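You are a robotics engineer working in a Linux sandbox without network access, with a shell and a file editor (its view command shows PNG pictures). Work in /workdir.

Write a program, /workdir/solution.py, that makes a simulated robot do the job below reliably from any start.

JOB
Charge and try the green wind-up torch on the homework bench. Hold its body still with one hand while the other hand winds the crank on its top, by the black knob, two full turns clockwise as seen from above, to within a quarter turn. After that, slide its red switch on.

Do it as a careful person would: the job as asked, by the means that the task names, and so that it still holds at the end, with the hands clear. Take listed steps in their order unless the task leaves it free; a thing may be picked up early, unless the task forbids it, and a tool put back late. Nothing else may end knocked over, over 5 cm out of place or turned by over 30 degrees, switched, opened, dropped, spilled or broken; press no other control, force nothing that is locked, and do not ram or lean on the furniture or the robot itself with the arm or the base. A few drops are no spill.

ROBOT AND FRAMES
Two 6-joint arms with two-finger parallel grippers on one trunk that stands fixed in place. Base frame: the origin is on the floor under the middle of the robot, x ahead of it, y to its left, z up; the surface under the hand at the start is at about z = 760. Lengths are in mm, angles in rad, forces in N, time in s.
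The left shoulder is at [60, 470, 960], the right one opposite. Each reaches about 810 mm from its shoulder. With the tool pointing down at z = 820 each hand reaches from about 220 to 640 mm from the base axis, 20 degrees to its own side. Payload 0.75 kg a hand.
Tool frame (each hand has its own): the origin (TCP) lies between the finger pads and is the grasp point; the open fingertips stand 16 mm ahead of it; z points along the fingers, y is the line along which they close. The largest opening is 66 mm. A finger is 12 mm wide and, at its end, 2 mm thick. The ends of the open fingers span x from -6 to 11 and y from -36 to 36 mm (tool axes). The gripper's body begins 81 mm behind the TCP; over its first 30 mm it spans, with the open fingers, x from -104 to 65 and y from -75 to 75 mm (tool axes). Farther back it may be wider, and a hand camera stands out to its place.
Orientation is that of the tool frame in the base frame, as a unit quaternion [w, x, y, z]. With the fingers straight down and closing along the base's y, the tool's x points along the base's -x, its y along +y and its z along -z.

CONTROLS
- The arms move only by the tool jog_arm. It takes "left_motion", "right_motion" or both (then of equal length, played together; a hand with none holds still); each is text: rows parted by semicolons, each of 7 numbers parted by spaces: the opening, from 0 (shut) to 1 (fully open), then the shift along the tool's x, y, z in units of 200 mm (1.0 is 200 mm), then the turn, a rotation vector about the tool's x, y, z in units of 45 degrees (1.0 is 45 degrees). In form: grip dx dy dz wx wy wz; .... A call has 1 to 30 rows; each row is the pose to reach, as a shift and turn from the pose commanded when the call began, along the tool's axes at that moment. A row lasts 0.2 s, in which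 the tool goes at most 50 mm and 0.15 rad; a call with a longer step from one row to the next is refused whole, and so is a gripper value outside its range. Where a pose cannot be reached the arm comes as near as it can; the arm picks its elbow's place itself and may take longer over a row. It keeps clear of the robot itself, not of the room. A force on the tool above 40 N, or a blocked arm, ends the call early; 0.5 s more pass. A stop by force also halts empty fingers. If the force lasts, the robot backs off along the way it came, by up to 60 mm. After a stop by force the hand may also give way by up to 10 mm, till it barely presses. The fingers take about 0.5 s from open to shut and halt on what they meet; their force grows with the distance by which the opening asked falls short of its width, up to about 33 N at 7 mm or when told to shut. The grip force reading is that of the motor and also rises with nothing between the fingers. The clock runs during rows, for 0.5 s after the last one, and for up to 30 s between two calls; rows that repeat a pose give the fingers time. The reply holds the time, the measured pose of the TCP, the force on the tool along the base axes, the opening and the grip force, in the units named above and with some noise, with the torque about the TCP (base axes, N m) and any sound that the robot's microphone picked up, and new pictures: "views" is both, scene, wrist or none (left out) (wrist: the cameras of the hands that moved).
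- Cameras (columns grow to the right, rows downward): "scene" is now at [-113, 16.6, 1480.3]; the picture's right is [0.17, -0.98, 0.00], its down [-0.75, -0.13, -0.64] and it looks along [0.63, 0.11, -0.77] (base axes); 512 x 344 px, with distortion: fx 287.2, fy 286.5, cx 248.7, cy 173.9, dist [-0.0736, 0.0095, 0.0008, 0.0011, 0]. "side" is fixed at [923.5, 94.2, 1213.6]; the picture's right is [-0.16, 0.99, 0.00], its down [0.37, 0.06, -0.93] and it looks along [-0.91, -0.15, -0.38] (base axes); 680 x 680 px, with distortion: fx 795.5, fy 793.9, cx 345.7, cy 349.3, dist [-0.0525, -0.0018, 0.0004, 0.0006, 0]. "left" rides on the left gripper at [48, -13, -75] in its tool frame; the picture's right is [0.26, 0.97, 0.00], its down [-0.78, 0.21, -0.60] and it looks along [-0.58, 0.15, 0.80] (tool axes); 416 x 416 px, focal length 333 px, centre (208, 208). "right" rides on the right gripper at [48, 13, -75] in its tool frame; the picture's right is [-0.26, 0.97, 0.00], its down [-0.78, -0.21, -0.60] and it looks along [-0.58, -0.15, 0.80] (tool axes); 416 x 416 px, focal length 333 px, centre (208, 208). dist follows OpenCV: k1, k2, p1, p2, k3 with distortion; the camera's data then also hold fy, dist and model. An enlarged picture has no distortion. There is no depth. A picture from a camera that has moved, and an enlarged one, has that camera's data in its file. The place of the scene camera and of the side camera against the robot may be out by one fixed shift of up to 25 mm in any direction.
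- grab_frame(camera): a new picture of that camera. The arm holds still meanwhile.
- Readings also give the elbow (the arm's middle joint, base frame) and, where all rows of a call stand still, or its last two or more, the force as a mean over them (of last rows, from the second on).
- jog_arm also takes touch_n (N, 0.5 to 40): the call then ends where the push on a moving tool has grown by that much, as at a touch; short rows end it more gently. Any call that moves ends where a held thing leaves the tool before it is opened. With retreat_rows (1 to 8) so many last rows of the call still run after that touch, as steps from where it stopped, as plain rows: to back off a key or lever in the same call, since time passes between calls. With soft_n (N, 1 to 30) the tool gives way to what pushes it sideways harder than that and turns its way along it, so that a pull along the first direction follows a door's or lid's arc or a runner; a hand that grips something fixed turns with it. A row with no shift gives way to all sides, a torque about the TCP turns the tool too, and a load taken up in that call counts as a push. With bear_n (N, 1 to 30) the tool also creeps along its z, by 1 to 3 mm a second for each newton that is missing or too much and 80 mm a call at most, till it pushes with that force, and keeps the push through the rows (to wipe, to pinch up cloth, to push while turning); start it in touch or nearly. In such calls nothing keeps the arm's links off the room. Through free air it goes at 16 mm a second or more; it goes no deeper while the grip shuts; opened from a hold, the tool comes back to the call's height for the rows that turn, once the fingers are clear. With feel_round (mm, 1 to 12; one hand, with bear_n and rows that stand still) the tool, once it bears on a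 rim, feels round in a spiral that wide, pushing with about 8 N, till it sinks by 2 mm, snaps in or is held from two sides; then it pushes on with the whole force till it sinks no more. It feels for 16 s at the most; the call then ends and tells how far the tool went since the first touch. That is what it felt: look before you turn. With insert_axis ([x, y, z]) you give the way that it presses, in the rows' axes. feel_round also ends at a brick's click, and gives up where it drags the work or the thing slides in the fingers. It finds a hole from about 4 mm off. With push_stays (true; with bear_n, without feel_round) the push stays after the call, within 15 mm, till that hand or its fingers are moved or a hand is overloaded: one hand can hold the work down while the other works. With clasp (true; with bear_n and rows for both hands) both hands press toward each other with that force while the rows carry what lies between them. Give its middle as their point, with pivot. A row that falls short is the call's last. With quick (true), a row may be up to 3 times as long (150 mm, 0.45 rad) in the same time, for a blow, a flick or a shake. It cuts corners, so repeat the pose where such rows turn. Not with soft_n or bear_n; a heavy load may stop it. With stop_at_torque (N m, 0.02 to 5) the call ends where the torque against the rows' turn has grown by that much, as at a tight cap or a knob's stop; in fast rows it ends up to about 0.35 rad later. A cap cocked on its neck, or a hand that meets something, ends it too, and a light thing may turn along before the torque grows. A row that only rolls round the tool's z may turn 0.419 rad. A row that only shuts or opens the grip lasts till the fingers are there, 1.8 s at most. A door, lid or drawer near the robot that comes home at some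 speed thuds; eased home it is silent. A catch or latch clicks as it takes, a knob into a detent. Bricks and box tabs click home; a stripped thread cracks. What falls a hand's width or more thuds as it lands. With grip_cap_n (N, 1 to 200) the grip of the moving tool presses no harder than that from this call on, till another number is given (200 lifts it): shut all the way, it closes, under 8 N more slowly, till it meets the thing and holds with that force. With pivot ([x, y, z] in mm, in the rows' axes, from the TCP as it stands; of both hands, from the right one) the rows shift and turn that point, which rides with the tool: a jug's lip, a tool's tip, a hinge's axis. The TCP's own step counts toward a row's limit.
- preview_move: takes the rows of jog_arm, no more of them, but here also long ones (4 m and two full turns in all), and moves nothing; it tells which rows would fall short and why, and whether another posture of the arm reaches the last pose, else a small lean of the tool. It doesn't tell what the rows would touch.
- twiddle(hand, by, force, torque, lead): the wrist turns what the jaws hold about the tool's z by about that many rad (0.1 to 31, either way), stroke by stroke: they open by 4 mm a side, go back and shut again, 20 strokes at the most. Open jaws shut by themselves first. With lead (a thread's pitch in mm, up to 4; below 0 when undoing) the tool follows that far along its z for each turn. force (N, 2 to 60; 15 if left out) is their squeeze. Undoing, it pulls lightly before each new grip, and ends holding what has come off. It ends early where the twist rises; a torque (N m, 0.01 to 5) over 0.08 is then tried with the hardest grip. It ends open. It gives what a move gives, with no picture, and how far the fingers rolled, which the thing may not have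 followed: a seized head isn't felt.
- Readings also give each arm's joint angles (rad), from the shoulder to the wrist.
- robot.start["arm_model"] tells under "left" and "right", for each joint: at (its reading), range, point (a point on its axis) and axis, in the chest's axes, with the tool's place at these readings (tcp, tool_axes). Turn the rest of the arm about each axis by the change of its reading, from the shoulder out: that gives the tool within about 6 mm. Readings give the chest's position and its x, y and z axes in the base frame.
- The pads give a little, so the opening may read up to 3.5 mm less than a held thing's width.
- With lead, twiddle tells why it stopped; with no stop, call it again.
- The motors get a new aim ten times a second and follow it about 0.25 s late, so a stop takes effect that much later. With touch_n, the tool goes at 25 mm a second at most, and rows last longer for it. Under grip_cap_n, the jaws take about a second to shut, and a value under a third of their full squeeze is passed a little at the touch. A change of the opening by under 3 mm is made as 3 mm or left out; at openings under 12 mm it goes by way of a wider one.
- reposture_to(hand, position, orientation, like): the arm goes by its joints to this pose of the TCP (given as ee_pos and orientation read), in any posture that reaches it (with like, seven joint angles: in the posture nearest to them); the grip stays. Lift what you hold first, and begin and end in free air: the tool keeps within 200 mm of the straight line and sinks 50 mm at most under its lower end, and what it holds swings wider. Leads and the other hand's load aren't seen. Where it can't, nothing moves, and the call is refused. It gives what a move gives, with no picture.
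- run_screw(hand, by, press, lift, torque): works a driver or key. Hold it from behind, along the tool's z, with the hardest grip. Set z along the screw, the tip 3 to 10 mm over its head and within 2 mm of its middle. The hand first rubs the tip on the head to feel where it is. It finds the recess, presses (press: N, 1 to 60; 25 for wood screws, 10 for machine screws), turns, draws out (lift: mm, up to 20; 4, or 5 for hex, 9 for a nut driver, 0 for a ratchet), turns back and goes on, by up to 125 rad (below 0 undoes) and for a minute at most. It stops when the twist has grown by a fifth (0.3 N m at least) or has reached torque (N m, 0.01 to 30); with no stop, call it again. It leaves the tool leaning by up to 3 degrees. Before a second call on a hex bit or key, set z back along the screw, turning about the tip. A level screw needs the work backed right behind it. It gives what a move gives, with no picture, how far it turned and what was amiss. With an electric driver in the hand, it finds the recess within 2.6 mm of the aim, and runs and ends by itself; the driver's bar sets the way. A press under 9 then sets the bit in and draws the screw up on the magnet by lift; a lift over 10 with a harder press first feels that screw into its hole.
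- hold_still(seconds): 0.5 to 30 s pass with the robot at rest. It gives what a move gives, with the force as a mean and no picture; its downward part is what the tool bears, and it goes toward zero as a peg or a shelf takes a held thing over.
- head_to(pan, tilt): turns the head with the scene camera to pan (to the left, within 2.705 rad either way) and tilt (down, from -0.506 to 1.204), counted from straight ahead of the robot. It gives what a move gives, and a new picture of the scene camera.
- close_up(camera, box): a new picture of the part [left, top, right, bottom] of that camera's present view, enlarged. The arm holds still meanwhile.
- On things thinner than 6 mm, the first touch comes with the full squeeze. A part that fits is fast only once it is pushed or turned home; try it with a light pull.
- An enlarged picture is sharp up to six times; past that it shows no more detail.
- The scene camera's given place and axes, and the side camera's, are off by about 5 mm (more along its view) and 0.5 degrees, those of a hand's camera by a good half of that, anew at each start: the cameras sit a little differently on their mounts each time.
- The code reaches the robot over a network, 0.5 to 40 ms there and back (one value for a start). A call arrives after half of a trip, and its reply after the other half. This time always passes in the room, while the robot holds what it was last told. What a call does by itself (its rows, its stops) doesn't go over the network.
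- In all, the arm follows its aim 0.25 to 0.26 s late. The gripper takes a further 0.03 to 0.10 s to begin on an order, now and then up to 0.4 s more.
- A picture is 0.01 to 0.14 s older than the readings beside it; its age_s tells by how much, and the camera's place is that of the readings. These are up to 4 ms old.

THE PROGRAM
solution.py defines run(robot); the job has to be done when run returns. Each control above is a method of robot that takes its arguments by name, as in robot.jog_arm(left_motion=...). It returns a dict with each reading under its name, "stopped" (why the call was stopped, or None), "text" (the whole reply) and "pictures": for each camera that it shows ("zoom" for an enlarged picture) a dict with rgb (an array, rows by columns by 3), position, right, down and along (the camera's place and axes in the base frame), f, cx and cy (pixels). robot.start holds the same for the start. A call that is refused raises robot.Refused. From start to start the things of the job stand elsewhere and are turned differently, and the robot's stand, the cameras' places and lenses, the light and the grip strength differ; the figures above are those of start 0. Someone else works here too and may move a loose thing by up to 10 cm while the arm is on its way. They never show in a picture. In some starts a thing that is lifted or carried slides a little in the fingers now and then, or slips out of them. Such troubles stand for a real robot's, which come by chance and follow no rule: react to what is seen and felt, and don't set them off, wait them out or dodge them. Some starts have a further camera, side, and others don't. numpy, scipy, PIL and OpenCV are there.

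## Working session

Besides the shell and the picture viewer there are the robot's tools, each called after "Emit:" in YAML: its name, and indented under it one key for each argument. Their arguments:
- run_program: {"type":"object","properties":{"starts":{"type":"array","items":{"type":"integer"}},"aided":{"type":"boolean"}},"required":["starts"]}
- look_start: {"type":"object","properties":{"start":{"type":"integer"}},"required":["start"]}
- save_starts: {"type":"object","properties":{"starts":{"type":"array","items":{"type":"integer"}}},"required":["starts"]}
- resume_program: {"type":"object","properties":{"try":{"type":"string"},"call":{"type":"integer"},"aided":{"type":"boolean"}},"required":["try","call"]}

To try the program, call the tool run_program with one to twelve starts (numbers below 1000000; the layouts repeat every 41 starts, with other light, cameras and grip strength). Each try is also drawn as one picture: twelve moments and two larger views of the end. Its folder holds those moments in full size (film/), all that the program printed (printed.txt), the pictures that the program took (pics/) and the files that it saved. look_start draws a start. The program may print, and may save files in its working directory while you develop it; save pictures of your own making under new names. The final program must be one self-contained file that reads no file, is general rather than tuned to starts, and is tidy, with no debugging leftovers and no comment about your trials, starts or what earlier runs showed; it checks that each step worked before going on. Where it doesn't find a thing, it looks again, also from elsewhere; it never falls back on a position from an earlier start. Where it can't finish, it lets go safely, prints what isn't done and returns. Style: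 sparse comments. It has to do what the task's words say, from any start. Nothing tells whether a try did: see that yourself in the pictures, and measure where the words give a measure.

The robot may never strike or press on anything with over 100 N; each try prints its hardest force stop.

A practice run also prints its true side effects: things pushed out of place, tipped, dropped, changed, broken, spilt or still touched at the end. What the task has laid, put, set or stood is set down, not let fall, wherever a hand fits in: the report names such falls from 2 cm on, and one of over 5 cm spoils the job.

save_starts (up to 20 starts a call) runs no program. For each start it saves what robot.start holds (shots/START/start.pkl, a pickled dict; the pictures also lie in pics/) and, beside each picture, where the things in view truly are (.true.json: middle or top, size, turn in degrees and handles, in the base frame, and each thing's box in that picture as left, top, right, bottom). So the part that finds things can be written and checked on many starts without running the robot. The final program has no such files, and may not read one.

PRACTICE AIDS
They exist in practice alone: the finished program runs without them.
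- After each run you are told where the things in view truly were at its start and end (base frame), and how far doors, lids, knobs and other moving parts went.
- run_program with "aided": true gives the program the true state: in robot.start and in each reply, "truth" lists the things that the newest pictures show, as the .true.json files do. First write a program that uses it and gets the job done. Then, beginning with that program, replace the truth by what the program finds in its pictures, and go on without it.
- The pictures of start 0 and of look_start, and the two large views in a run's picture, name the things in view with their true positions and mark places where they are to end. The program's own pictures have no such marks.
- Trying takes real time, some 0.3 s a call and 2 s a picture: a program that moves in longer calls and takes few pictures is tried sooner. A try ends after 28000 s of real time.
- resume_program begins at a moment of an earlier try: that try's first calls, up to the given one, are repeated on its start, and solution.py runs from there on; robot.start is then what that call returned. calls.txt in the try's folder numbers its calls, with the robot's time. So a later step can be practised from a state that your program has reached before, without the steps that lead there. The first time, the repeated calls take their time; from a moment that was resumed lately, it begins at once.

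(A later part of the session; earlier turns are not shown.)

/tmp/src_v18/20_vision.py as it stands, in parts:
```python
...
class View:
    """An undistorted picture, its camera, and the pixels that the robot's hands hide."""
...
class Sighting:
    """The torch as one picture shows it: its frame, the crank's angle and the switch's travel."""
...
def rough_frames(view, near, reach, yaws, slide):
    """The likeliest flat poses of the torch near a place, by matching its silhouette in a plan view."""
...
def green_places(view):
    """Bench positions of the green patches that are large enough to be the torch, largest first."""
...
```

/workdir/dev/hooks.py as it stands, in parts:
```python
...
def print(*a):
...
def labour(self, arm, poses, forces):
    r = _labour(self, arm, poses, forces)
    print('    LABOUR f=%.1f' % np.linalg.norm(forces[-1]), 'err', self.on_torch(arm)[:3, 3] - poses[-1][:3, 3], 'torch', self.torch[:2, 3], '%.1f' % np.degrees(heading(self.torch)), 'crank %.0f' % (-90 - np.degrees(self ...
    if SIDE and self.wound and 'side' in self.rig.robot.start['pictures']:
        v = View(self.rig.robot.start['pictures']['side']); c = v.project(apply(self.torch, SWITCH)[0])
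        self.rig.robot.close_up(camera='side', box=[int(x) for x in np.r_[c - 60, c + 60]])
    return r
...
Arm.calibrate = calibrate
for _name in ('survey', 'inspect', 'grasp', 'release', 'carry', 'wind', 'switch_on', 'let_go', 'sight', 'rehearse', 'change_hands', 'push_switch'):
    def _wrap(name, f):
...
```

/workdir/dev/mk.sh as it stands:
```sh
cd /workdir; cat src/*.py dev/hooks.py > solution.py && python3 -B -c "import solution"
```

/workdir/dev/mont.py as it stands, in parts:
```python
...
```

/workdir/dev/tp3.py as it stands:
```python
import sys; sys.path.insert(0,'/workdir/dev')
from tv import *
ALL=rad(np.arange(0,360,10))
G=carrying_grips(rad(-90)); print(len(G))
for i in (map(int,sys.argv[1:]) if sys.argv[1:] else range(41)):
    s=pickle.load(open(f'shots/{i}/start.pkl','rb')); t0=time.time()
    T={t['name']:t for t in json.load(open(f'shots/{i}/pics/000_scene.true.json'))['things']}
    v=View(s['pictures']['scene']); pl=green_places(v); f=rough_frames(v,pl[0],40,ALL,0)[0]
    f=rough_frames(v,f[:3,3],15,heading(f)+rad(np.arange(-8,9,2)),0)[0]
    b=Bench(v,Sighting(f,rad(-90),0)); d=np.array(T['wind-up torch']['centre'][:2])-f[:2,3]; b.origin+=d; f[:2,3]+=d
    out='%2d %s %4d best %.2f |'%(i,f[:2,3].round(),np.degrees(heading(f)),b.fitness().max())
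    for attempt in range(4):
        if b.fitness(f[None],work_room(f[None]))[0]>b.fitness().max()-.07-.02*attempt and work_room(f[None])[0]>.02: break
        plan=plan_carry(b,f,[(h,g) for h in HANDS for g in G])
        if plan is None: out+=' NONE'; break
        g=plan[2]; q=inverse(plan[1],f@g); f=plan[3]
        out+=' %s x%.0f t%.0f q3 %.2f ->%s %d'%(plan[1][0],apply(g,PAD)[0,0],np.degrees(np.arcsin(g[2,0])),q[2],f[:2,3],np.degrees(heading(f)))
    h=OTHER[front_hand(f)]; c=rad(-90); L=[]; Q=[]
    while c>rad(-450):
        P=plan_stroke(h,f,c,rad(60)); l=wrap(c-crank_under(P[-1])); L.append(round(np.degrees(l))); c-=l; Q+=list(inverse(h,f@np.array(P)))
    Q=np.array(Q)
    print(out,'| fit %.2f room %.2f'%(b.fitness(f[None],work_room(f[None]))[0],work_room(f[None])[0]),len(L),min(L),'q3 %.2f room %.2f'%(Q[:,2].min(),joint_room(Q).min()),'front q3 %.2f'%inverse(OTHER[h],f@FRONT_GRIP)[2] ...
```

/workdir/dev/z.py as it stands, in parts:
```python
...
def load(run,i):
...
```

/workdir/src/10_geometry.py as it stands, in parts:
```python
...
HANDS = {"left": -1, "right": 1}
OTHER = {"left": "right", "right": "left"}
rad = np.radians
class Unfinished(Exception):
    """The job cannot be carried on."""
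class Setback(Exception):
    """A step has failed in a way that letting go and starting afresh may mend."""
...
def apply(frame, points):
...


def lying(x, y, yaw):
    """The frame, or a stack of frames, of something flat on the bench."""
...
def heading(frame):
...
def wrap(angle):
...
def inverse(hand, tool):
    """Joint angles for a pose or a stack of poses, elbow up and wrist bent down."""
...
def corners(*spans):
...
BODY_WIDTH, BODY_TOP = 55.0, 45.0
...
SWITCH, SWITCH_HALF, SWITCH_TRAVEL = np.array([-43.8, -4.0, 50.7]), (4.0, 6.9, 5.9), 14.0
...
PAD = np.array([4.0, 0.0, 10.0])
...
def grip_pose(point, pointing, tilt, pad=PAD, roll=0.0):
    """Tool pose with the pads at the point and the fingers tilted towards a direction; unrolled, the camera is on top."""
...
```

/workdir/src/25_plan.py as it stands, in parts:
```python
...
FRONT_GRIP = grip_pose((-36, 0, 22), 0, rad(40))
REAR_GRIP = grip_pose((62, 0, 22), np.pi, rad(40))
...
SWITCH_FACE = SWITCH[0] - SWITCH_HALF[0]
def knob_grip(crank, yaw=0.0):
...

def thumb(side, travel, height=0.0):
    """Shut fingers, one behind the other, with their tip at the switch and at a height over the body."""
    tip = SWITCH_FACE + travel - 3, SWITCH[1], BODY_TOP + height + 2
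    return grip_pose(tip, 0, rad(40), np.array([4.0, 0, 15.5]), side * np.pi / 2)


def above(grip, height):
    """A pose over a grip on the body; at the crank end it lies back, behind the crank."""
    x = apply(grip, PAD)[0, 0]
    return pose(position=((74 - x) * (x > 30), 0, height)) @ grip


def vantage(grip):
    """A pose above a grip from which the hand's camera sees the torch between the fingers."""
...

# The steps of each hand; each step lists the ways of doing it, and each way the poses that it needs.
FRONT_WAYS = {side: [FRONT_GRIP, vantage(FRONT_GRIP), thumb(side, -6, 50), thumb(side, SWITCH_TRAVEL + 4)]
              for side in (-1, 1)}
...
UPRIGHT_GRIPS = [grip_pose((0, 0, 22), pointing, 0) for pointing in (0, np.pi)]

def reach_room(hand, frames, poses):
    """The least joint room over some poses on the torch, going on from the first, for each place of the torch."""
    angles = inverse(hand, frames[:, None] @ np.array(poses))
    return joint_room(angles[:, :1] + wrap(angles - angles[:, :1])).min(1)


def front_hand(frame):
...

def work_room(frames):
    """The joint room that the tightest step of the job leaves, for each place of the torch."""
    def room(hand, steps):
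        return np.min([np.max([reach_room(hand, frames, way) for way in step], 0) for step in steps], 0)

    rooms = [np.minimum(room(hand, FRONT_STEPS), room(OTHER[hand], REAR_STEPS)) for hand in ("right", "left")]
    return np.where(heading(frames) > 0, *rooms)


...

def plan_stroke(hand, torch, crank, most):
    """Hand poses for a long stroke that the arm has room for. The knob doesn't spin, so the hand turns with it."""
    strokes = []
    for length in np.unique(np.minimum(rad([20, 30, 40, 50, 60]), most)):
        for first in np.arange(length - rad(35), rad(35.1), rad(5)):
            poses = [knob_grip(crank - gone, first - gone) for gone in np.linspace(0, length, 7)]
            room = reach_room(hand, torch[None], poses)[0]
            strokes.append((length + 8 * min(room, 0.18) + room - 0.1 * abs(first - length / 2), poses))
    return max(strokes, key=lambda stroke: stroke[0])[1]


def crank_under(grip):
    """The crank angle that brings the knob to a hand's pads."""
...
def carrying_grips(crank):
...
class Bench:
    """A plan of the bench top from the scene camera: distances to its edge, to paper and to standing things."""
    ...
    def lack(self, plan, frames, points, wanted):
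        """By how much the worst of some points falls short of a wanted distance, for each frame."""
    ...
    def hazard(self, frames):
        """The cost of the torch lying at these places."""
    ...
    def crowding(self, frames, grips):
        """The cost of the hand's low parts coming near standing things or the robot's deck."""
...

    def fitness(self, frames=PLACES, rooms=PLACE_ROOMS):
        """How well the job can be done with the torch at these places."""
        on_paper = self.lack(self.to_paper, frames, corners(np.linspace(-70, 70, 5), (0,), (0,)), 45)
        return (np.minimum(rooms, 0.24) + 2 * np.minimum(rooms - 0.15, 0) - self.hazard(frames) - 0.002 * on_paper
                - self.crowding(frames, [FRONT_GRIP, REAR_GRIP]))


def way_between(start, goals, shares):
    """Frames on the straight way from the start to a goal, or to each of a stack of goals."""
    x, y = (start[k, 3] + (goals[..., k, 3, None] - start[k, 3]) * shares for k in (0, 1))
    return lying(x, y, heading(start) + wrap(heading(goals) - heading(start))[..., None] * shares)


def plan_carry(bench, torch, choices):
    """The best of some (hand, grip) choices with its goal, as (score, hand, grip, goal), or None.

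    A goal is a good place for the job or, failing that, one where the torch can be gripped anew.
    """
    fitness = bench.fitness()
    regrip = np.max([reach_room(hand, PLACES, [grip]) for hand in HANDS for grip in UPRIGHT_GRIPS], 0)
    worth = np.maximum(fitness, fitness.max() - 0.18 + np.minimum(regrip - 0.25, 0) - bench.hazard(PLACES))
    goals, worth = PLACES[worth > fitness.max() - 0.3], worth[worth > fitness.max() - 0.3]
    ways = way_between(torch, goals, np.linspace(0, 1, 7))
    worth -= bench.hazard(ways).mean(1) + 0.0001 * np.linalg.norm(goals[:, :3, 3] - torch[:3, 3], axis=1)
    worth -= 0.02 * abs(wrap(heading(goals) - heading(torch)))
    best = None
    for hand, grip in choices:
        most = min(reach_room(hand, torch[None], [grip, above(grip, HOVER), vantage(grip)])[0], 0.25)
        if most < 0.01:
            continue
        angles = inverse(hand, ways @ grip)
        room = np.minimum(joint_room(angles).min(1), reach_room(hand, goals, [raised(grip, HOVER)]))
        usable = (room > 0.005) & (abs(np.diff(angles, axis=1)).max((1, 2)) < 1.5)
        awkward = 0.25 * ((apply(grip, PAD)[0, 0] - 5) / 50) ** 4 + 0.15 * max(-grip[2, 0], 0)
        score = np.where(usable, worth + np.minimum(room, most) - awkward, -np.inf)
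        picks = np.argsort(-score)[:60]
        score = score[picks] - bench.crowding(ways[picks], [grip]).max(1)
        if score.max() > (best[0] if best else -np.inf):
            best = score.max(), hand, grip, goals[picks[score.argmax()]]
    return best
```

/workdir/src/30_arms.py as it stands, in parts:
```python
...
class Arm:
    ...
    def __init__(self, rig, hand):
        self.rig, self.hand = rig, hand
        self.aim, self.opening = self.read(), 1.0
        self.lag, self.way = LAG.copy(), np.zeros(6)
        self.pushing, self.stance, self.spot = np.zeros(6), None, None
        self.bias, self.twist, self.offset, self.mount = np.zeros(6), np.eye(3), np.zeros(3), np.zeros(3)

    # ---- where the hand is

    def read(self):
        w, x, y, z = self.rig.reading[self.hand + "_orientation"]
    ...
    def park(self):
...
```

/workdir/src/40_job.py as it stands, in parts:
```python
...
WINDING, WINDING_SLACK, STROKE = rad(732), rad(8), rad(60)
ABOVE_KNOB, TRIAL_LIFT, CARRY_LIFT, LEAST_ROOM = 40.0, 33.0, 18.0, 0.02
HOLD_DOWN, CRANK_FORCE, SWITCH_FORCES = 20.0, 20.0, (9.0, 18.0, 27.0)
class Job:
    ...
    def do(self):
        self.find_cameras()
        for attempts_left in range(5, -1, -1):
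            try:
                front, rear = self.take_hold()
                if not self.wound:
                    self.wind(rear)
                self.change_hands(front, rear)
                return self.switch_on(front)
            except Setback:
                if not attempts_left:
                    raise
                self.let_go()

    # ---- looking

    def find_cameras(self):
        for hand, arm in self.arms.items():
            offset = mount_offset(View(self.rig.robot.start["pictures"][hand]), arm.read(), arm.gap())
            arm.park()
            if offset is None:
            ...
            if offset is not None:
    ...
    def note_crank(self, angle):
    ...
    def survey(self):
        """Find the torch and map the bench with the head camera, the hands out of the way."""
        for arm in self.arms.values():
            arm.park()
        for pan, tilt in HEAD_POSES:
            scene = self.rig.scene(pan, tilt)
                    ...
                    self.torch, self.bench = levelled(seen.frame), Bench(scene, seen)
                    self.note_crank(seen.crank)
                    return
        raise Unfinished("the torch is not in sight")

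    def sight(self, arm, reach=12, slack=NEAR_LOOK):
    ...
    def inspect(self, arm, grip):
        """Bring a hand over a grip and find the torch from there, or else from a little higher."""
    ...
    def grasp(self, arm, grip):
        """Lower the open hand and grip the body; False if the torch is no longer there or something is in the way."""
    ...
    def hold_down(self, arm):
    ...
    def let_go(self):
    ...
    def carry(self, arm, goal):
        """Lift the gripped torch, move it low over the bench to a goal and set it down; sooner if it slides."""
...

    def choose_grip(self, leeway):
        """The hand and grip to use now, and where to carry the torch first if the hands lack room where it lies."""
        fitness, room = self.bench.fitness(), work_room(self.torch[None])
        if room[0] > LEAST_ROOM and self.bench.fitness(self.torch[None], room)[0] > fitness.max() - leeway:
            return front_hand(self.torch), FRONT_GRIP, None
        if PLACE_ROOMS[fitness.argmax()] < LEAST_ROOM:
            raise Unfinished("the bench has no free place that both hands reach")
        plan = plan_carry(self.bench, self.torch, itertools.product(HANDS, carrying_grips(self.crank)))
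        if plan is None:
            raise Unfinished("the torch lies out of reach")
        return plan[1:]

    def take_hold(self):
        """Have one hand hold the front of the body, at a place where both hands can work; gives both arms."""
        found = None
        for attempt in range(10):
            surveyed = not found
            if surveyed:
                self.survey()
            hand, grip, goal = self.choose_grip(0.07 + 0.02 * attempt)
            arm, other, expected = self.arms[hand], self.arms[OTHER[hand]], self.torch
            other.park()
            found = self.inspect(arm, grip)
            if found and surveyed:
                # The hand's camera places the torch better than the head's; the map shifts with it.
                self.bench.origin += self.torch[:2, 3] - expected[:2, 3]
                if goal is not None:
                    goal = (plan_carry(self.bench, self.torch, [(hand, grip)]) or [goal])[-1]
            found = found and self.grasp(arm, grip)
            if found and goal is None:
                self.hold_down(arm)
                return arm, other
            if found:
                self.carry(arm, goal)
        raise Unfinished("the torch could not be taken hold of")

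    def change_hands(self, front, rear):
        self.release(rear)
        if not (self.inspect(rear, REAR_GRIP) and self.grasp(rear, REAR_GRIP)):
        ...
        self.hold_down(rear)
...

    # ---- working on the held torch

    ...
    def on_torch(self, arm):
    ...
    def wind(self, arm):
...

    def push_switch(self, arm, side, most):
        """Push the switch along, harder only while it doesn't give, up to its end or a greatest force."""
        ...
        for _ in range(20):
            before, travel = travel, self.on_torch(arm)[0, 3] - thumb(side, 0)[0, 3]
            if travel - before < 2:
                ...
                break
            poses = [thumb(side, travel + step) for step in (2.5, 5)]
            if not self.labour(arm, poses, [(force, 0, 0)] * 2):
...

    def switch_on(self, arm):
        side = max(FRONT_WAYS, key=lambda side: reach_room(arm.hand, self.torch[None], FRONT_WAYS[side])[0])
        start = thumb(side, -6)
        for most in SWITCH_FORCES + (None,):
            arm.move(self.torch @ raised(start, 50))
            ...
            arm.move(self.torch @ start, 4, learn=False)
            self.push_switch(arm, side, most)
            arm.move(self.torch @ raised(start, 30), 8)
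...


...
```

```bash
cd /workdir && python3 dev/sum.py runs/038_*; for s in 5; do awk '/>> switch_on/{f=1} f' runs/038_start$s/log.txt | grep -v "gap=5[45]" | sed -e 's/stopped in row.*one.\]/STOP/' -e 's/crank [0-9.]*//' | cut -c1-190 | head -60; done
```

```text
038_start1 sur winl char swir pusr NOSIGHT SETBACK switch_on the switch is not i let sur char swir pusr NOSIGHT SETBACK switch_on the switch is not i let sur char swir pusr pusr NOSIGHT SETBACK switch_on the switch is not i let sur char swir pusr pusr NOSIGHT SETBACK switch_on the switch is not i let sur char swir pusr pusr NOSIGHT SETBACK switch_on the switch is not i let sur NOSIGHT sur NOSIGHT sur NOSIGHT sur NOSIGHT sur NOSIGHT sur NOSIGHT sur NOSIGHT sur NOSIGHT sur NOSIGHT sur NOSIGHT let |  win d3 y1 z1 t0 cha d95 y4 z1 t0 swi d105 y6 z9 t5 | Fmax 40 stops 14 sunk 0.0 strokes 14 f 7 sw 12
038_start16 sur NOSIGHT sur carl NOSIGHT winr chal swil pusl pusl NOSIGHT SETBACK switch_on the switch is not i let sur chal swil pusl pusl NOSIGHT SETBACK switch_on the switch is not i let sur chal swil pusl pusl NOSIGHT SETBACK switch_on the switch is not i let sur NOSIGHT sur NOSIGHT sur chal swil pusl pusl NOSIGHT SETBACK switch_on the switch is not i let sur NOSIGHT sur NOSIGHT sur NOSIGHT sur NOSIGHT sur NOSIGHT sur NOSIGHT sur NOSIGHT sur NOSIGHT sur NOSIGHT sur NOSIGHT let |  win d4 y1 z1 t0 cha d12 y5 z1 t0 swi d23 y7 z8 t5 | Fmax 38 stops 2 sunk 0.4 strokes 17 f 6 sw 9
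038_start31 sur carl winr chal swil pusl pusl let |  win d6 y4 z1 t0 cha d1 y0 z0 t0 swi d8 y1 z1 t0 | Fmax 33 stops 1 sunk 0.0 strokes 15 f 8 sw 3
038_start5 sur NOSIGHT sur carr carr winr chal swil pusl let |  win d2 y1 z1 t0 cha d1 y1 z1 t0 swi d10 y1 z1 t1 | Fmax 36 stops 11 sunk 0.3 strokes 13 f 4 sw 3
>> switch_on left
  l t=292.8 rows=27 tool=[449.2 -64.8 875.6] lag=[ -1  42 -11   9   8 -15] F=[17.1, -19.8, -4.4] gap=65.7/0.1   T [462.0, -129.0, 782.0] yaw -73.0 tilt 0  sw 0.0
FIT 47 [ 469.2 -127.7  759.2] yaw -73.4 tilt [-0.1 -0.1] -104.2 slide -1.4 [67, 24, 21, 0, 10] [70, 27, 26, 0, 17] [0.1 0.1 0.3 0.4 0.3 0.1 1.  0.3] g 0.95 0.00 0.2s
    corr left [-2.8 -1.2 -2.3] [ 1.3 -1.1 -0.2]
  l t=294.5 rows=3 tool=[447.9 -63.2 876.6] lag=[-1 41 -7  1  3 -3] F=[10.7, -13.8, -4.9] gap=3.0/0.0   T [462.0, -129.0, 782.0] yaw -73.0 tilt 0  sw 0.0
  l t=296.0 rows=5 tool=[448.6 -59.5 832.7] lag=[  4  -4  -3  14   4 -12] F=[1.6, -0.5, 5.6] gap=3.0/0.0   T [462.0, -129.0, 782.0] yaw -73.0 tilt 0  sw 0.0
  l t=296.9 rows=2 tool=[447.8 -61.5 838.1] lag=[ 5 40  8  8  2 -7] F=[-2.5, 1.2, -7.5] gap=3.0/0.1   T [462.0, -129.0, 782.0] yaw -73.0 tilt 0  sw 0.0
  l t=298.4 rows=5 tool=[448.  -63.6 821.6] lag=[  4  -5   1   6  15 -10] F=[-11.8, 13.8, 5.9] gap=3.0/0.1   T [462.0, -129.0, 782.0] yaw -73.0 tilt 0  sw 0.0
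>> push_switch left
  l t=299.3 rows=2 tool=[450.9 -67.6 821. ] lag=[  6 -11  17   6  -7  -4] F=[-19.3, 22.8, 7.3] gap=2.0/0.1   T [462.0, -129.0, 782.0] yaw -74.0 tilt 0  sw 1.2
    LABOUR f=0.0 err [-1.2  0.2  2.1] torch [ 468.1 -127.1] -73.7 travel -1.2  T [462.0, -129.0, 782.0] yaw -74.0 tilt 0  sw 1.2
  l t=300.2 rows=2 tool=[452.6 -71.5 820.9] lag=[ 8 -9 12  1  5  3] F=[-18.8, 23.4, 6.9] gap=2.3/0.0   T [463.0, -130.0, 782.0] yaw -74.0 tilt 0  sw 5.0
    LABOUR f=0.0 err [-1.2  0.6  2. ] torch [ 468.4 -127.4] -73.7 travel 2.7  T [463.0, -130.0, 782.0] yaw -74.0 tilt 0  sw 5.0
  l t=301.1 rows=2 tool=[453.7 -75.2 821.4] lag=[  8 -11  15   1   4   4] F=[-18.5, 24.5, 7.4] gap=2.3/0.0   T [463.0, -130.0, 782.0] yaw -74.0 tilt 0  sw 8.5
    LABOUR f=0.0 err [-1.3  0.5  2.5] torch [ 468.5 -127.5] -73.7 travel 6.4  T [463.0, -130.0, 782.0] yaw -74.0 tilt 0  sw 8.5
  l t=302.1 rows=2 tool=[455.1 -79.9 821.4] lag=[ 7 -9 12  3  1 -1] F=[-19.4, 24.0, 7.5] gap=2.3/0.1   T [463.0, -130.0, 782.0] yaw -74.0 tilt 0  sw 13.2
    LABOUR f=0.0 err [-0.2  0.5  2.5] torch [ 468.6 -127.6] -73.7 travel 11.2  T [463.0, -130.0, 782.0] yaw -74.0 tilt 0  sw 13.2
  l t=303.0 rows=2 tool=[456.9 -82.8 821.4] lag=[  9 -12  15   3   6   3] F=[-20.7, 27.9, 8.9] gap=2.0/0.0   T [464.0, -131.0, 782.0] yaw -74.0 tilt 0  sw 14.0
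    LABOUR f=0.0 err [-3.2  0.5  2.5] torch [ 469.6 -128.9] -73.9 travel 13.0  T [464.0, -131.0, 782.0] yaw -74.0 tilt 0  sw 14.0
  l t=303.9 rows=2 tool=[457.1 -84.1 821.5] lag=[0 0 0 0 0 0] F=[13.5, -14.1, 1.1] gap=2.0/0.1 STOP T [465.0, -132.0, 782.0] yaw -74.0 tilt 0  sw 14.0
    LABOUR f=3.0 err [-4.8  0.   2.6] torch [ 470.3 -129.9] -73.9 travel 13.1  T [465.0, -132.0, 782.0] yaw -74.0 tilt 0  sw 14.0
  l t=304.6 rows=1 tool=[457.2 -84.2 821.6] lag=[ 1 17  5  9 -1 -8] F=[9.0, -9.8, -6.2] gap=1.7/0.0   T [465.0, -132.0, 782.0] yaw -74.0 tilt 0  sw 14.0
  l t=306.0 rows=5 tool=[448.6 -72.4 827.5] lag=[0 0 0 0 0 0] F=[-18.1, 19.1, -0.1] gap=1.7/0.1 STOP T [456.0, -121.0, 783.0] yaw -73.0 tilt 1  sw 13.6
  l t=312.6 rows=3 tool=[449.6 -71.8 825.2] lag=[ 1  5 -4  6  1 -1] F=[-2.2, 3.0, 0.2] gap=11.2/0.0   T [458.0, -123.0, 783.0] yaw -73.0 tilt 1  sw 14.0
  l t=313.7 rows=4 tool=[447.6 -68.9 824.7] lag=[0 0 0 0 0 0] F=[-0.8, -0.4, 0.4] gap=11.2/0.0 STOP T [456.0, -121.0, 783.0] yaw -73.0 tilt 1  sw 13.9
FIT 48 [ 460.5 -116.6  761.9] yaw -72.4 tilt [1.  0.8] -102.5 slide 14.0 [45, 16, 20, 0, 12] [55, 24, 27, 0, 22] [0.1 0.1 0.2 0.5 0.2 0.1 1.2 0.3] g 0.96 0.00 0.2s
    corr left [  6.7 -15.2  -3.8] [ 2.  -2.2 -1.5]
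>> let_go
>> release left
  l t=315.4 rows=4 tool=[453.4 -77.9 823.8] lag=[0 0 0 0 0 0] F=[6.4, -6.2, 1.2] gap=12.9/0.1 STOP T [453.0, -115.0, 784.0] yaw -73.0 tilt 1  sw 14.0
  l t=316.9 rows=4 tool=[449.5 -72.1 824.3] lag=[0 0 0 0 0 0] F=[6.7, -8.3, 0.7] gap=14.2/0.1 STOP T [449.0, -110.0, 784.0] yaw -72.0 tilt 2  sw 14.0
  l t=318.5 rows=5 tool=[445.3 -66.1 829.1] lag=[0 0 0 0 0 0] F=[5.3, -6.0, 0.9] gap=15.2/0.2 STOP T [445.0, -103.0, 787.0] yaw -72.0 tilt 3  sw 14.0
  l t=320.1 rows=5 tool=[441.5 -61.1 837.2] lag=[0 0 0 0 0 0] F=[3.3, -3.6, 1.3] gap=15.2/0.0 STOP T [440.0, -96.0, 793.0] yaw -73.0 tilt 5  sw 14.0
  l t=321.4 rows=21 tool=[437.3 -51.8 830. ] lag=[0 0 0 0 0 0] F=[-14.5, 14.9, -2.0] gap=15.2/0.0 STOP T [436.0, -90.0, 789.0] yaw -72.0 tilt 6  sw 13.3
  l t=323.1 rows=4 tool=[434.7 -46.1 845.2] lag=[0 0 0 0 0 0] F=[-4.4, 5.6, -2.6] gap=19.8/0.0 STOP T [434.0, -82.0, 801.0] yaw -72.0 tilt 6  sw 14.0
  l t=324.2 rows=3 tool=[431.9 -40.2 857.4] lag=[ 1 83 27 17 -7  1] F=[1.7, -2.2, -26.1] gap=20.5/0.0   T [430.0, -74.0, 811.0] yaw -72.0 tilt 8  sw 14.0
  l t=325.2 rows=21 tool=[429.5 -36.3 853. ] lag=[0 0 0 0 0 0] F=[-16.1, 17.9, -3.4] gap=20.5/0.0 STOP T [428.0, -72.0, 808.0] yaw -72.0 tilt 7  sw 13.6
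>> release right
  r t=327.4 rows=3 tool=[ 457.4 -139.6  805.4] lag=[-2 11  5  0  1 -6] F=[-6.2, -2.6, -2.8] gap=65.7/0.0   T [429.0, -72.0, 808.0] yaw -72.0 tilt 8  sw 13.4
  r t=329.0 rows=5 tool=[ 458.3 -138.9  845.2] lag=[ -3  28   8   4  -6 -12] F=[1.6, -0.2, -8.5] gap=65.7/0.1   T [428.0, -72.0, 808.0] yaw -72.0 tilt 9  sw 13.3
  r t=329.9 rows=2 tool=[ 457.2 -139.1  871.1] lag=[ -2  23  14   5  -6 -11] F=[-1.6, -0.6, -8.9] gap=65.7/0.1   T [428.0, -72.0, 808.0] yaw -72.0 tilt 9  sw 13.3
  r t=330.8 rows=2 tool=[ 457.4 -138.7  889.7] lag=[ -2  26  11   4  -4 -13] F=[-1.6, -0.5, -9.4] gap=65.7/0.0   T [428.0, -72.0, 808.0] yaw -72.0 tilt 9  sw 13.3
  r t=334.7 rows=17 tool=[ 298.9 -383.6 1085.6] lag=[-11   0   4   8 -10  -6] F=[12.1, 5.6, 5.7] gap=65.7/0.1   T [428.0, -73.0, 808.0] yaw -72.0 tilt 9  sw 13.2
```

```bash
cd /workdir && sed -n '400,452p' runs/038_start16/log.txt | grep -v "gap=5[45]" | sed -e 's/stopped in row.*one.\]/STOP/' -e 's/crank [0-9.]*//' | cut -c1-190 | tail -32; grep -n "FIT.*None" runs/038_start16/log.txt runs/038_start1/log.txt | head -30
```

```text
  l t=321.0 rows=4 tool=[457.   76.1 868.7] lag=[-4 35 -3  1  0  2] F=[-3.9, 1.7, -8.2] gap=65.9/0.1   T [445.0, 21.0, 784.0] yaw -87.0 tilt 2  sw 4.5
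FIT 44 [438.1  22.  762.9] yaw -89.0 tilt [0.7 0. ] -100.1 slide 4.8 [54, 30, 23, 0, 4] [61, 32, 23, 0, 7] [0.1 0.1 0.2 0.3 0.2 0.2 1.5 0.3] g 0.93 0.00 0.2s
    corr left [13.8 -9.1  5.9] [-0.4 -0.1 -1.3]
  l t=322.7 rows=3 tool=[472.3  64.3 866.7] lag=[-3 36 -5  0  4  4] F=[-0.8, -2.1, -7.5] gap=2.2/0.0   T [445.0, 21.0, 784.0] yaw -87.0 tilt 2  sw 4.5
  l t=324.3 rows=5 tool=[459.3  75.4 846. ] lag=[ -3  34 -23  14  11 -16] F=[16.6, -10.5, -6.6] gap=2.2/0.0   T [445.0, 21.0, 784.0] yaw -87.0 tilt 2  sw 4.5
  l t=325.2 rows=2 tool=[454.5  78.9 839.5] lag=[ -4  30 -13   5   1  -5] F=[16.2, -10.6, -6.1] gap=2.2/0.0   T [445.0, 21.0, 784.0] yaw -87.0 tilt 2  sw 4.5
  l t=326.9 rows=6 tool=[453.1  77.6 822.5] lag=[ -2 -22   1 -10  10   1] F=[-12.8, 9.6, 11.1] gap=1.6/0.0   T [447.0, 19.0, 783.0] yaw -87.0 tilt 1  sw 4.5
>> push_switch left
  l t=327.8 rows=2 tool=[454.4  73.3 821.7] lag=[  4 -22   7 -22   1  21] F=[-10.4, 9.6, 8.4] gap=1.4/0.0   T [449.0, 14.0, 782.0] yaw -88.0 tilt 0  sw 4.5
    LABOUR f=0.0 err [1.2 9.6 2.9] torch [444.9  13.3] -89.9 travel 0.7  T [449.0, 14.0, 782.0] yaw -88.0 tilt 0  sw 4.5
  l t=328.9 rows=2 tool=[452.9  71.5 821.6] lag=[ 15 -15  -8 -14  -2   8] F=[3.8, 4.6, 9.5] gap=1.1/0.0   T [450.0, 12.0, 782.0] yaw -88.0 tilt 0  sw 4.5
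    LABOUR f=0.0 err [-4.6  6.9  2.8] torch [445.8  11.9] -90.1 travel 1.1  T [450.0, 12.0, 782.0] yaw -88.0 tilt 0  sw 4.5
  l t=329.8 rows=2 tool=[451.3  69.  822.1] lag=[ 16 -18  -1  -3  -5   6] F=[-10.1, 14.7, 8.4] gap=1.9/0.0   T [450.0, 12.0, 782.0] yaw -88.0 tilt 0  sw 4.5
    LABOUR f=3.0 err [-2.5  5.4  3.3] torch [445.8  11.9] -90.1 travel 3.6  T [450.0, 12.0, 782.0] yaw -88.0 tilt 0  sw 4.5
  l t=330.7 rows=2 tool=[448.8  65.1 822. ] lag=[ 11 -19   0   1  -2   4] F=[-11.4, 13.6, 8.2] gap=1.9/0.0   T [450.0, 12.0, 782.0] yaw -88.0 tilt 0  sw 4.5
    LABOUR f=3.0 err [-1.1  2.9  3.2] torch [445.8  11.9] -90.1 travel 7.5  T [450.0, 12.0, 782.0] yaw -88.0 tilt 0  sw 4.5
  l t=331.6 rows=2 tool=[448.3  61.2 822.2] lag=[ 11 -20   1   1  -2   1] F=[-11.4, 14.5, 8.4] gap=1.9/0.0   T [450.0, 12.0, 782.0] yaw -88.0 tilt 0  sw 4.5
    LABOUR f=3.0 err [-1.2  2.3  3.4] torch [445.9  11.8] -90.1 travel 11.3  T [450.0, 12.0, 782.0] yaw -88.0 tilt 0  sw 4.5
  l t=332.6 rows=2 tool=[447.3  56.9 821.9] lag=[  9 -19   2   0  -1   4] F=[-11.1, 14.9, 8.8] gap=1.9/0.2   T [450.0, 12.0, 782.0] yaw -88.0 tilt 0  sw 4.5
    LABOUR f=3.0 err [-0.7  1.2  3.1] torch [446.   11.8] -90.1 travel 15.6  T [450.0, 12.0, 782.0] yaw -88.0 tilt 0  sw 4.5
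  l t=333.5 rows=2 tool=[449.   54.2 821.6] lag=[ 13 -19   1   3   2   3] F=[-14.2, 16.6, 10.4] gap=1.6/0.1   T [452.0, 11.0, 782.0] yaw -88.0 tilt 0  sw 4.5
    LABOUR f=3.0 err [-4.1  1.3  2.8] torch [447.3  10. ] -90.4 travel 16.6  T [452.0, 11.0, 782.0] yaw -88.0 tilt 0  sw 4.5
  l t=334.2 rows=1 tool=[449.   54.  821.6] lag=[-2 10 -9  3  1 -2] F=[-2.0, 2.0, -0.2] gap=1.6/0.1   T [452.0, 10.0, 782.0] yaw -88.0 tilt 0  sw 4.5
  l t=335.8 rows=5 tool=[447.6  74.9 850.2] lag=[ -6  33 -14  -9  -2   5] F=[14.1, -11.2, -7.5] gap=2.2/0.1   T [452.0, 10.0, 782.0] yaw -88.0 tilt 0  sw 4.5
  l t=337.3 rows=3 tool=[447.   75.5 850.2] lag=[ -5  32 -12  -9   1   8] F=[13.8, -10.6, -6.5] gap=65.9/0.0   T [452.0, 10.0, 782.0] yaw -88.0 tilt 0  sw 4.5
  l t=338.3 rows=2 tool=[446.3  78.1 867.2] lag=[-4 32  2 -4 -2  1] F=[-3.0, 0.9, -9.2] gap=65.9/0.0   T [452.0, 10.0, 782.0] yaw -88.0 tilt 0  sw 4.5
FIT 45 [463.4  -8.  751.6] yaw -94.5 tilt [-1.8  3.6] -88.6 slide 7.8 [63, 12, 19, 16, 10] [69, 23, 26, 22, 16] [0.2 0.2 0.4 0.2 0.3 0.2 1.1 0.4] g 0.92 0.00 0.2s
!! NOSIGHT
!! SETBACK switch_on the switch is not in sight
>> let_go
>> release left
  l t=339.5 rows=2 tool=[446.6  78.  889.7] lag=[-4 33  2 -5 -3  6] F=[-3.8, 0.4, -9.4] gap=65.9/0.1   T [452.0, 10.0, 782.0] yaw -88.0 tilt 0  sw 4.5
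runs/038_start16/log.txt:18:FIT 3 None
runs/038_start16/log.txt:45:FIT 8 None
```

```bash
cd /workdir && ls runs/038_start5/film; python3 dev/mont.py /tmp/m.png 3 520 runs/038_start5/fit47.jpg runs/038_start5/fit48.jpg runs/038_start16/fit45.jpg; python3 dev/mont.py /tmp/m2.png 2 760 $(ls runs/038_start5/film/* | tail -2)
```

```text
00_0s.png
01_15s.png
02_40s.png
03_59s.png
04_83s.png
05_103s.png
06_129s.png
07_156s.png
08_196s.png
09_230s.png
10_287s.png
11_335s.png
```

View /tmp/m.png

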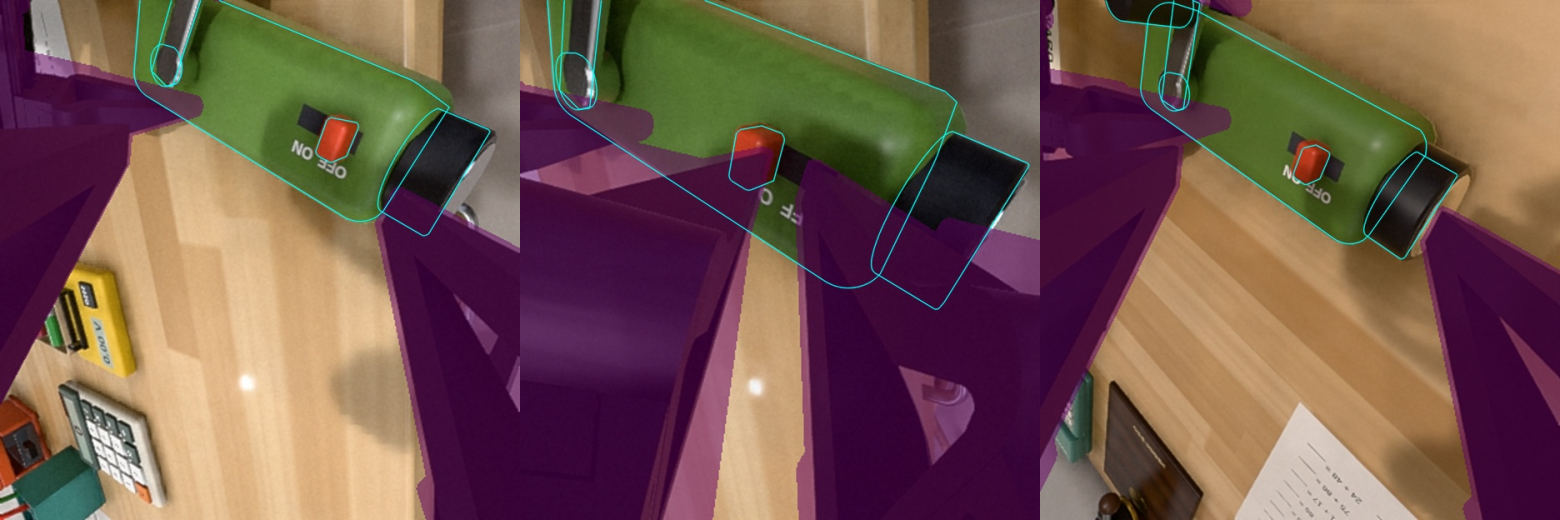

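```bash
cd /workdir && cp -r src /tmp/src_v19 && python3 - <<'EOF'
def sub(p,a,b):
    s=open(p).read(); assert s.count(a)==1,(p,a,s.count(a)); open(p,'w').write(s.replace(a,b))
def cut(p,a,b,new):
    s=open(p).read(); i=s.index(a); j=s.index(b,i); open(p,'w').write(s[:i]+new+s[j:])
g='src/10_geometry.py'; pl='src/25_plan.py'; ar='src/30_arms.py'; jb='src/40_job.py'
import shutil; shutil.copy('/tmp/src_v18/10_geometry.py',g)
cut(pl,'def thumb(','def above(','''def thumb(travel, height=0.0):
    """Shut fingers with their leading edge at the switch and their lowest corner at a height over the body."""
    tip = SWITCH_FACE + travel, SWITCH[1], BODY_TOP + height + 4
    return grip_pose(tip, 0, rad(25), np.array([8.9, 0, 15.5]))


''')
cut(pl,'# The steps of each hand','def reach_room','')
cut(pl,'def work_room(','def plan_stroke(','''def comfort(frames, wound):
    """How well the arms can do what is left of the job, for each place of the torch."""
    def rooms(front, rear):
        knob = [np.max([reach_room(rear, frames, [knob_grip(crank), knob_grip(crank, yaw)]) for yaw in rad([-20, 20])], 0)
                for crank in rad(np.arange(0, 360, 45))]
        winding = [reach_room(front, frames, [FRONT_GRIP, vantage(FRONT_GRIP)]),
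                   reach_room(rear, frames, [vantage(REAR_GRIP)])] + knob
        switching = [reach_room(rear, frames, [REAR_GRIP, vantage(REAR_GRIP)]),
                     reach_room(front, frames, [vantage(FRONT_GRIP), thumb(-8), thumb(SWITCH_TRAVEL + 4)])]
        return np.min(winding, 0), np.min(switching, 0)

    room = np.where(heading(frames) > 0, rooms("right", "left"), rooms("left", "right"))
    winding, switching = np.minimum(room, 0.24) + 2 * np.minimum(room - 0.15, 0)
    # A place that serves only for winding costs one more carry.
    return switching if wound else np.clip(switching, winding - 0.15, winding)


YAWS = rad([15, 45, 60, 70, 80, 90, 100, 110, 120, 135, 165])
PLACES = lying(*corners(range(330, 531, 10), range(-180, 181, 15), np.r_[YAWS, -YAWS]).T)
COMFORT = {wound: comfort(PLACES, wound) for wound in (False, True)}
LEAST_COMFORT = -0.25


''')
cut(pl,'    def fitness(','def way_between(','''    def drawback(self, frames):
        """The cost of working on the torch at these places."""
        on_paper = self.lack(self.to_paper, frames, corners(np.linspace(-70, 70, 5), (0,), (0,)), 45)
        return self.hazard(frames) + 0.002 * on_paper + self.crowding(frames, [FRONT_GRIP, REAR_GRIP])


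''')
sub(pl,'def plan_carry(bench, torch, choices):','def plan_carry(bench, torch, wound, choices):')
sub(pl,'''    fitness = bench.fitness()
    regrip = np.max([reach_room(hand, PLACES, [grip]) for hand in HANDS for grip in UPRIGHT_GRIPS], 0)
''','''    fitness = COMFORT[wound] - bench.drawback(PLACES)
    upright = [grip_pose((0, 0, 22), pointing, 0) for pointing in (0, np.pi)]
    regrip = np.max([reach_room(hand, PLACES, [grip]) for hand in HANDS for grip in upright], 0)
''')
sub(jb,'ABOVE_KNOB, TRIAL_LIFT, CARRY_LIFT, LEAST_ROOM = 40.0, 33.0, 18.0, 0.02','ABOVE_KNOB, TRIAL_LIFT, CARRY_LIFT = 40.0, 33.0, 18.0')
cut(jb,'''                front, rear = self.take_hold()''','''    # ---- looking''','''                if not self.wound:
                    self.wind(self.take_hold())
                return self.switch_on(self.take_hold())
            except Setback:
                if not attempts_left:
                    raise

''')
sub(jb,'''        for arm in self.arms.values():
            arm.park()
        for pan''','''        self.let_go()
        for arm in self.arms.values():
            arm.forget()
        for pan''')
cut(jb,'    def choose_grip(','    # ---- working on the held torch','''    def choose_grip(self, leeway):
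        """The hand and grip to use now, and where to carry the torch first if the hands lack room where it lies."""
        fitness, here = COMFORT[self.wound] - self.bench.drawback(PLACES), comfort(self.torch[None], self.wound)[0]
        if here > LEAST_COMFORT and here - self.bench.drawback(self.torch[None])[0] > fitness.max() - leeway:
            front = front_hand(self.torch)
            return (OTHER[front], REAR_GRIP, None) if self.wound else (front, FRONT_GRIP, None)
        if COMFORT[self.wound][fitness.argmax()] < LEAST_COMFORT:
            raise Unfinished("the bench has no free place that both hands reach")
        plan = plan_carry(self.bench, self.torch, self.wound, itertools.product(HANDS, carrying_grips(self.crank)))
        if plan is None:
            raise Unfinished("the torch lies out of reach")
        return plan[1:]

    def take_hold(self):
        """Have one hand hold the body down, at a place where the other can do the next step; gives that other arm."""
        found = None
        for attempt in range(10):
            surveyed = not found
            if surveyed:
                self.survey()
            hand, grip, goal = self.choose_grip((0.2 if self.wound else 0.07) + 0.02 * attempt)
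            arm, other, expected = self.arms[hand], self.arms[OTHER[hand]], self.torch
            other.park()
            found = self.inspect(arm, grip)
            if found and surveyed:
                # The hand's camera places the torch better than the head's; the map shifts with it.
                self.bench.origin += self.torch[:2, 3] - expected[:2, 3]
                if goal is not None:
                    goal = (plan_carry(self.bench, self.torch, self.wound, [(hand, grip)]) or [goal])[-1]
            found = found and self.grasp(arm, grip)
            if found and goal is None:
                self.hold_down(arm)
                return other
            if found:
                self.carry(arm, goal)
        raise Unfinished("the torch could not be taken hold of")

''')
sub(jb,'def push_switch(self, arm, side, most):','def push_switch(self, arm, most):')
sub(jb,'thumb(side, 0)[0, 3]','thumb(0)[0, 3]')
sub(jb,'thumb(side, travel + step)','thumb(travel + step)')
cut(jb,'        side = max(FRONT_WAYS','        for most in SWITCH','''        if not self.inspect(arm, FRONT_GRIP):
            raise Setback("the pushing hand's camera does not find the torch")
        start = thumb(-8)
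''')
sub(jb,'self.push_switch(arm, side, most)','self.push_switch(arm, most)')
sub(jb,'''                    self.note_crank(seen.crank)
                    return
''','''                    self.note_crank(seen.crank)
                    self.slide = np.clip(seen.slide, 0, SWITCH_TRAVEL) if self.wound else 0.0
                    return
''')
sub(ar,'''        self.bias, self.twist, self.offset, self.mount = np.zeros(6), np.eye(3), np.zeros(3), np.zeros(3)

    # ---- where the hand is

''','''        self.mount = np.zeros(3)
        self.forget()

    # ---- where the hand is

    def forget(self):
        self.bias, self.twist, self.offset = np.zeros(6), np.eye(3), np.zeros(3)

''')
sub('dev/hooks.py','thumb(1 if self.on_torch(arm)[1, 0] * thumb(1, 0)[1, 0] > 0 else -1, 0)','thumb(0)')
sub('dev/hooks.py'," 'change_hands',","")
open('dev/tp3.py','w').write('''import sys; sys.path.insert(0,'/workdir/dev')
from tv import *
ALL=rad(np.arange(0,360,10))
for i in (map(int,sys.argv[1:]) if sys.argv[1:] else range(41)):
    s=pickle.load(open(f'shots/{i}/start.pkl','rb')); t0=time.time()
    T={t['name']:t for t in json.load(open(f'shots/{i}/pics/000_scene.true.json'))['things']}
    v=View(s['pictures']['scene']); pl=green_places(v); f=rough_frames(v,pl[0],40,ALL,0)[0]
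    f=rough_frames(v,f[:3,3],15,heading(f)+rad(np.arange(-8,9,2)),0)[0]
    b=Bench(v,Sighting(f,rad(-90),0)); d=np.array(T['wind-up torch']['centre'][:2])-f[:2,3]; b.origin+=d; f[:2,3]+=d
    out='%2d %s %4d'%(i,f[:2,3].round(),np.degrees(heading(f)))
    for wound in (False,True):
        best=(COMFORT[wound]-b.drawback(PLACES)).max(); G=carrying_grips(rad(-102 if wound else -90))
        for attempt in range(4):
            c=comfort(f[None],wound)[0]; fit=c-b.drawback(f[None])[0]
            if fit>best-(.2 if wound else .07)-.02*attempt and c>LEAST_COMFORT: break
            plan=plan_carry(b,f,wound,[(h,g) for h in HANDS for g in G])
            if plan is None: out+=' NONE'; break
            g=plan[2]; q=inverse(plan[1],f@g); f=plan[3]
            out+=' %s x%.0f t%.0f q3 %.2f ->%s %d'%(plan[1][0],apply(g,PAD)[0,0],np.degrees(np.arcsin(g[2,0])),q[2],f[:2,3],np.degrees(heading(f)))
        out+=' | %.2f/%.2f'%(fit,best)
        if not wound:
            h=OTHER[front_hand(f)]; c=rad(-90); L=[]; Q=[]
            while c>rad(-450):
                P=plan_stroke(h,f,c,rad(60)); l=wrap(c-crank_under(P[-1])); L.append(round(np.degrees(l))); c-=l; Q+=list(inverse(h,f@np.array(P)))
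            out+=' n%d q3 %.2f'%(len(L),np.array(Q)[:,2].min())
    print(out,'thumb q3 %.2f'%inverse(front_hand(f),f@thumb(18))[2])
''')
EOF
sh dev/mk.sh; time python3 dev/tp3.py 2>&1 | cut -c1-200
```

```text
 0 [385. -29.] -164 r x-15 t0 q3 0.94 ->[410. -60.] -90 | 0.24/0.24 n8 q3 1.16 | 0.24/0.24 thumb q3 1.20
 1 [436.  60.]   78 | 0.21/0.24 n7 q3 1.04 | 0.24/0.24 thumb q3 1.16
 2 [525. -38.] -114 r x43 t40 q3 1.54 ->[430. -45.] -90 | 0.24/0.24 n8 q3 1.06 | 0.24/0.24 thumb q3 1.18
 3 [393. -39.]  150 r x-15 t0 q3 1.07 ->[380. -30.] 90 | 0.24/0.24 n9 q3 1.02 | 0.24/0.24 thumb q3 1.66
 4 [426.  59.] -136 l x0 t20 q3 1.04 ->[420. -15.] -90 | 0.24/0.24 n8 q3 1.00 | 0.24/0.24 thumb q3 1.37
 5 [ 379. -461.]  -40 r x-15 t0 q3 2.25 ->[ 470. -135.] -70 | -0.18/-0.12 n8 q3 1.02 r x-15 t0 q3 1.16 ->[ 480. -150.] 110 | 0.15/0.17 thumb q3 1.33
 6 [454. -70.]  -46 r x-15 t0 q3 0.95 ->[420. -60.] -90 | 0.24/0.24 n8 q3 1.18 | 0.24/0.24 thumb q3 1.15
 7 [405.  78.]  150 l x-15 t0 q3 1.13 ->[420.  90.] 80 | 0.20/0.24 n7 q3 1.08 | 0.20/0.24 thumb q3 1.04
 8 [537. -41.] -120 r x50 t30 q3 1.43 ->[430. -45.] -90 | 0.24/0.24 n8 q3 1.06 | 0.24/0.24 thumb q3 1.18
 9 [536.  18.]  -90 l x-15 t45 q3 1.01 ->[470. -15.] -90 | 0.23/0.23 n9 q3 0.98 | 0.23/0.24 thumb q3 1.13
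10 [431. 159.]   29 l x0 t30 q3 1.62 ->[480. 150.] 45 l x0 t30 q3 1.24 ->[480. 150.] 45 l x0 t30 q3 1.24 ->[480. 150.] 45 l x0 t30 q3 1.24 ->[480. 150.] 45 | -0.85/0.23 n15 q3 0.78 l x-15 t0 q3 1.22 -
11 [ 427. -112.]   -2 r x-15 t0 q3 1.36 ->[ 410. -105.] -80 | 0.19/0.24 n7 q3 1.17 | 0.19/0.24 thumb q3 1.02
12 [350.  23.]   90 | 0.23/0.24 n10 q3 1.34 | 0.24/0.24 thumb q3 1.56
13 [372. 129.]  164 l x-15 t0 q3 1.51 ->[370.  90.] 90 | 0.24/0.24 n8 q3 1.48 | 0.24/0.24 thumb q3 1.17
14 [383. -64.]  146 r x0 t10 q3 1.25 ->[370. -45.] 90 | 0.24/0.24 n9 q3 0.99 | 0.24/0.24 thumb q3 1.74
15 [490.  69.] -107 l x-15 t40 q3 1.12 ->[450.   0.] -100 | 0.23/0.24 n9 q3 0.98 | 0.24/0.24 thumb q3 1.18
16 [513. -25.]  -36 l x-15 t-30 q3 1.00 ->[460. -30.] -80 | 0.23/0.23 n8 q3 0.96 | 0.24/0.24 thumb q3 1.21
17 [455. -44.]   27 r x-15 t-20 q3 1.37 ->[410.   0.] 90 | 0.24/0.24 n8 q3 1.00 | 0.24/0.24 thumb q3 1.43
18 [466. 100.]  152 l x-15 t0 q3 0.90 ->[410.  60.] 90 | 0.24/0.24 n8 q3 1.16 | 0.24/0.24 thumb q3 1.16
19 [362. -27.]  115 r x0 t20 q3 1.38 ->[380. -30.] 90 | 0.24/0.24 n9 q3 1.02 | 0.24/0.24 thumb q3 1.66
20 [425. -83.]  -73 l x0 t40 q3 1.19 ->[450. -45.] -80 | 0.24/0.24 n7 q3 0.97 | 0.24/0.24 thumb q3 1.18
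21 [454.   9.]  -48 l x-15 t-20 q3 1.25 ->[410.   0.] -90 | 0.24/0.24 n8 q3 0.98 | 0.24/0.24 thumb q3 1.47
22 [453. 130.] -126 l x-15 t40 q3 1.21 ->[440.  15.] -100 | 0.18/0.20 n9 q3 0.96 | 0.18/0.24 thumb q3 1.29
23 [508. -29.] -102 r x43 t40 q3 1.46 ->[500. -45.] -80 | 0.08/0.11 n10 q3 0.97 | 0.08/0.20 thumb q3 0.90
24 [337. 132.]   54 l x0 t10 q3 1.66 ->[390. 120.] 80 | 0.17/0.19 n7 q3 1.28 | 0.17/0.24 thumb q3 0.99
25 [454.  41.]  -42 l x0 t-20 q3 1.30 ->[400.  15.] -90 | 0.24/0.24 n9 q3 0.97 | 0.24/0.24 thumb q3 1.56
26 [390.  18.] -111 l x0 t40 q3 1.39 ->[430. -30.] -90 | 0.24/0.24 n8 q3 1.00 | 0.24/0.24 thumb q3 1.26
27 [499. 227.]  -57 l x-15 t45 q3 2.04 ->[420. -15.] -90 | 0.24/0.24 n8 q3 1.00 | 0.24/0.24 thumb q3 1.37
28 [431.  80.]  -92 | 0.17/0.24 n13 q3 0.96 | 0.24/0.24 thumb q3 1.63
29 [488. 254.]  -32 l x-15 t0 q3 1.56 ->[400. 105.] 80 | 0.19/0.23 n7 q3 1.18 | 0.19/0.24 thumb q3 1.04
30 [388.  -7.] -134 l x0 t40 q3 0.91 ->[390.   0.] -90 | 0.24/0.24 n9 q3 1.03 | 0.24/0.24 thumb q3 1.54
31 [525. -27.]  -14 l x-15 t-40 q3 0.95 ->[460. -45.] -80 | 0.23/0.23 n7 q3 0.96 | 0.23/0.24 thumb q3 1.13
32 [443. -64.]  -62 r x43 t40 q3 1.21 ->[450. -45.] -80 | 0.24/0.24 n7 q3 0.97 | 0.24/0.24 thumb q3 1.18
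33 [437. -50.] -149 r x43 t45 q3 1.96 ->[420.  75.] -165 l x-15 t0 q3 1.10 ->[430.  60.] -90 | 0.20/0.24 n10 q3 0.96 | 0.24/0.24 thumb q3 1.60
34 [387.  89.]  -22 l x-15 t0 q3 1.43 ->[370.  45.] -90 | 0.24/0.24 n9 q3 1.03 | 0.24/0.24 thumb q3 1.77
35 [ 429. -107.]  176 r x-15 t0 q3 1.20 ->[410. -45.] 80 | 0.21/0.24 n9 q3 0.98 | 0.24/0.24 thumb q3 1.68
36 [437. 112.]   -4 l x-15 t0 q3 1.32 ->[410.  75.] -90 | 0.20/0.24 n10 q3 0.99 | 0.24/0.24 thumb q3 1.72
37 [392.  22.]   57 r x-15 t-20 q3 1.33 ->[390.  15.] 90 | 0.24/0.24 n9 q3 1.10 | 0.24/0.24 thumb q3 1.45
38 [406. -10.]  -92 l x-15 t45 q3 1.55 ->[490.   0.] -90 | 0.18/0.23 n10 q3 1.01 | 0.21/0.24 thumb q3 1.08
39 [523. -66.]  180 r x43 t40 q3 1.44 ->[ 450. -105.] 165 r x-15 t0 q3 1.10 ->[410. -75.] -90 | 0.21/0.24 n8 q3 1.21 | 0.21/0.24 thumb q3 1.12
40 [416. -43.]   96 | 0.20/0.24 n9 q3 0.96 | 0.24/0.24 thumb q3 1.51
real	1m8.249s
user	1m3.564s
sys	0m4.527s
```

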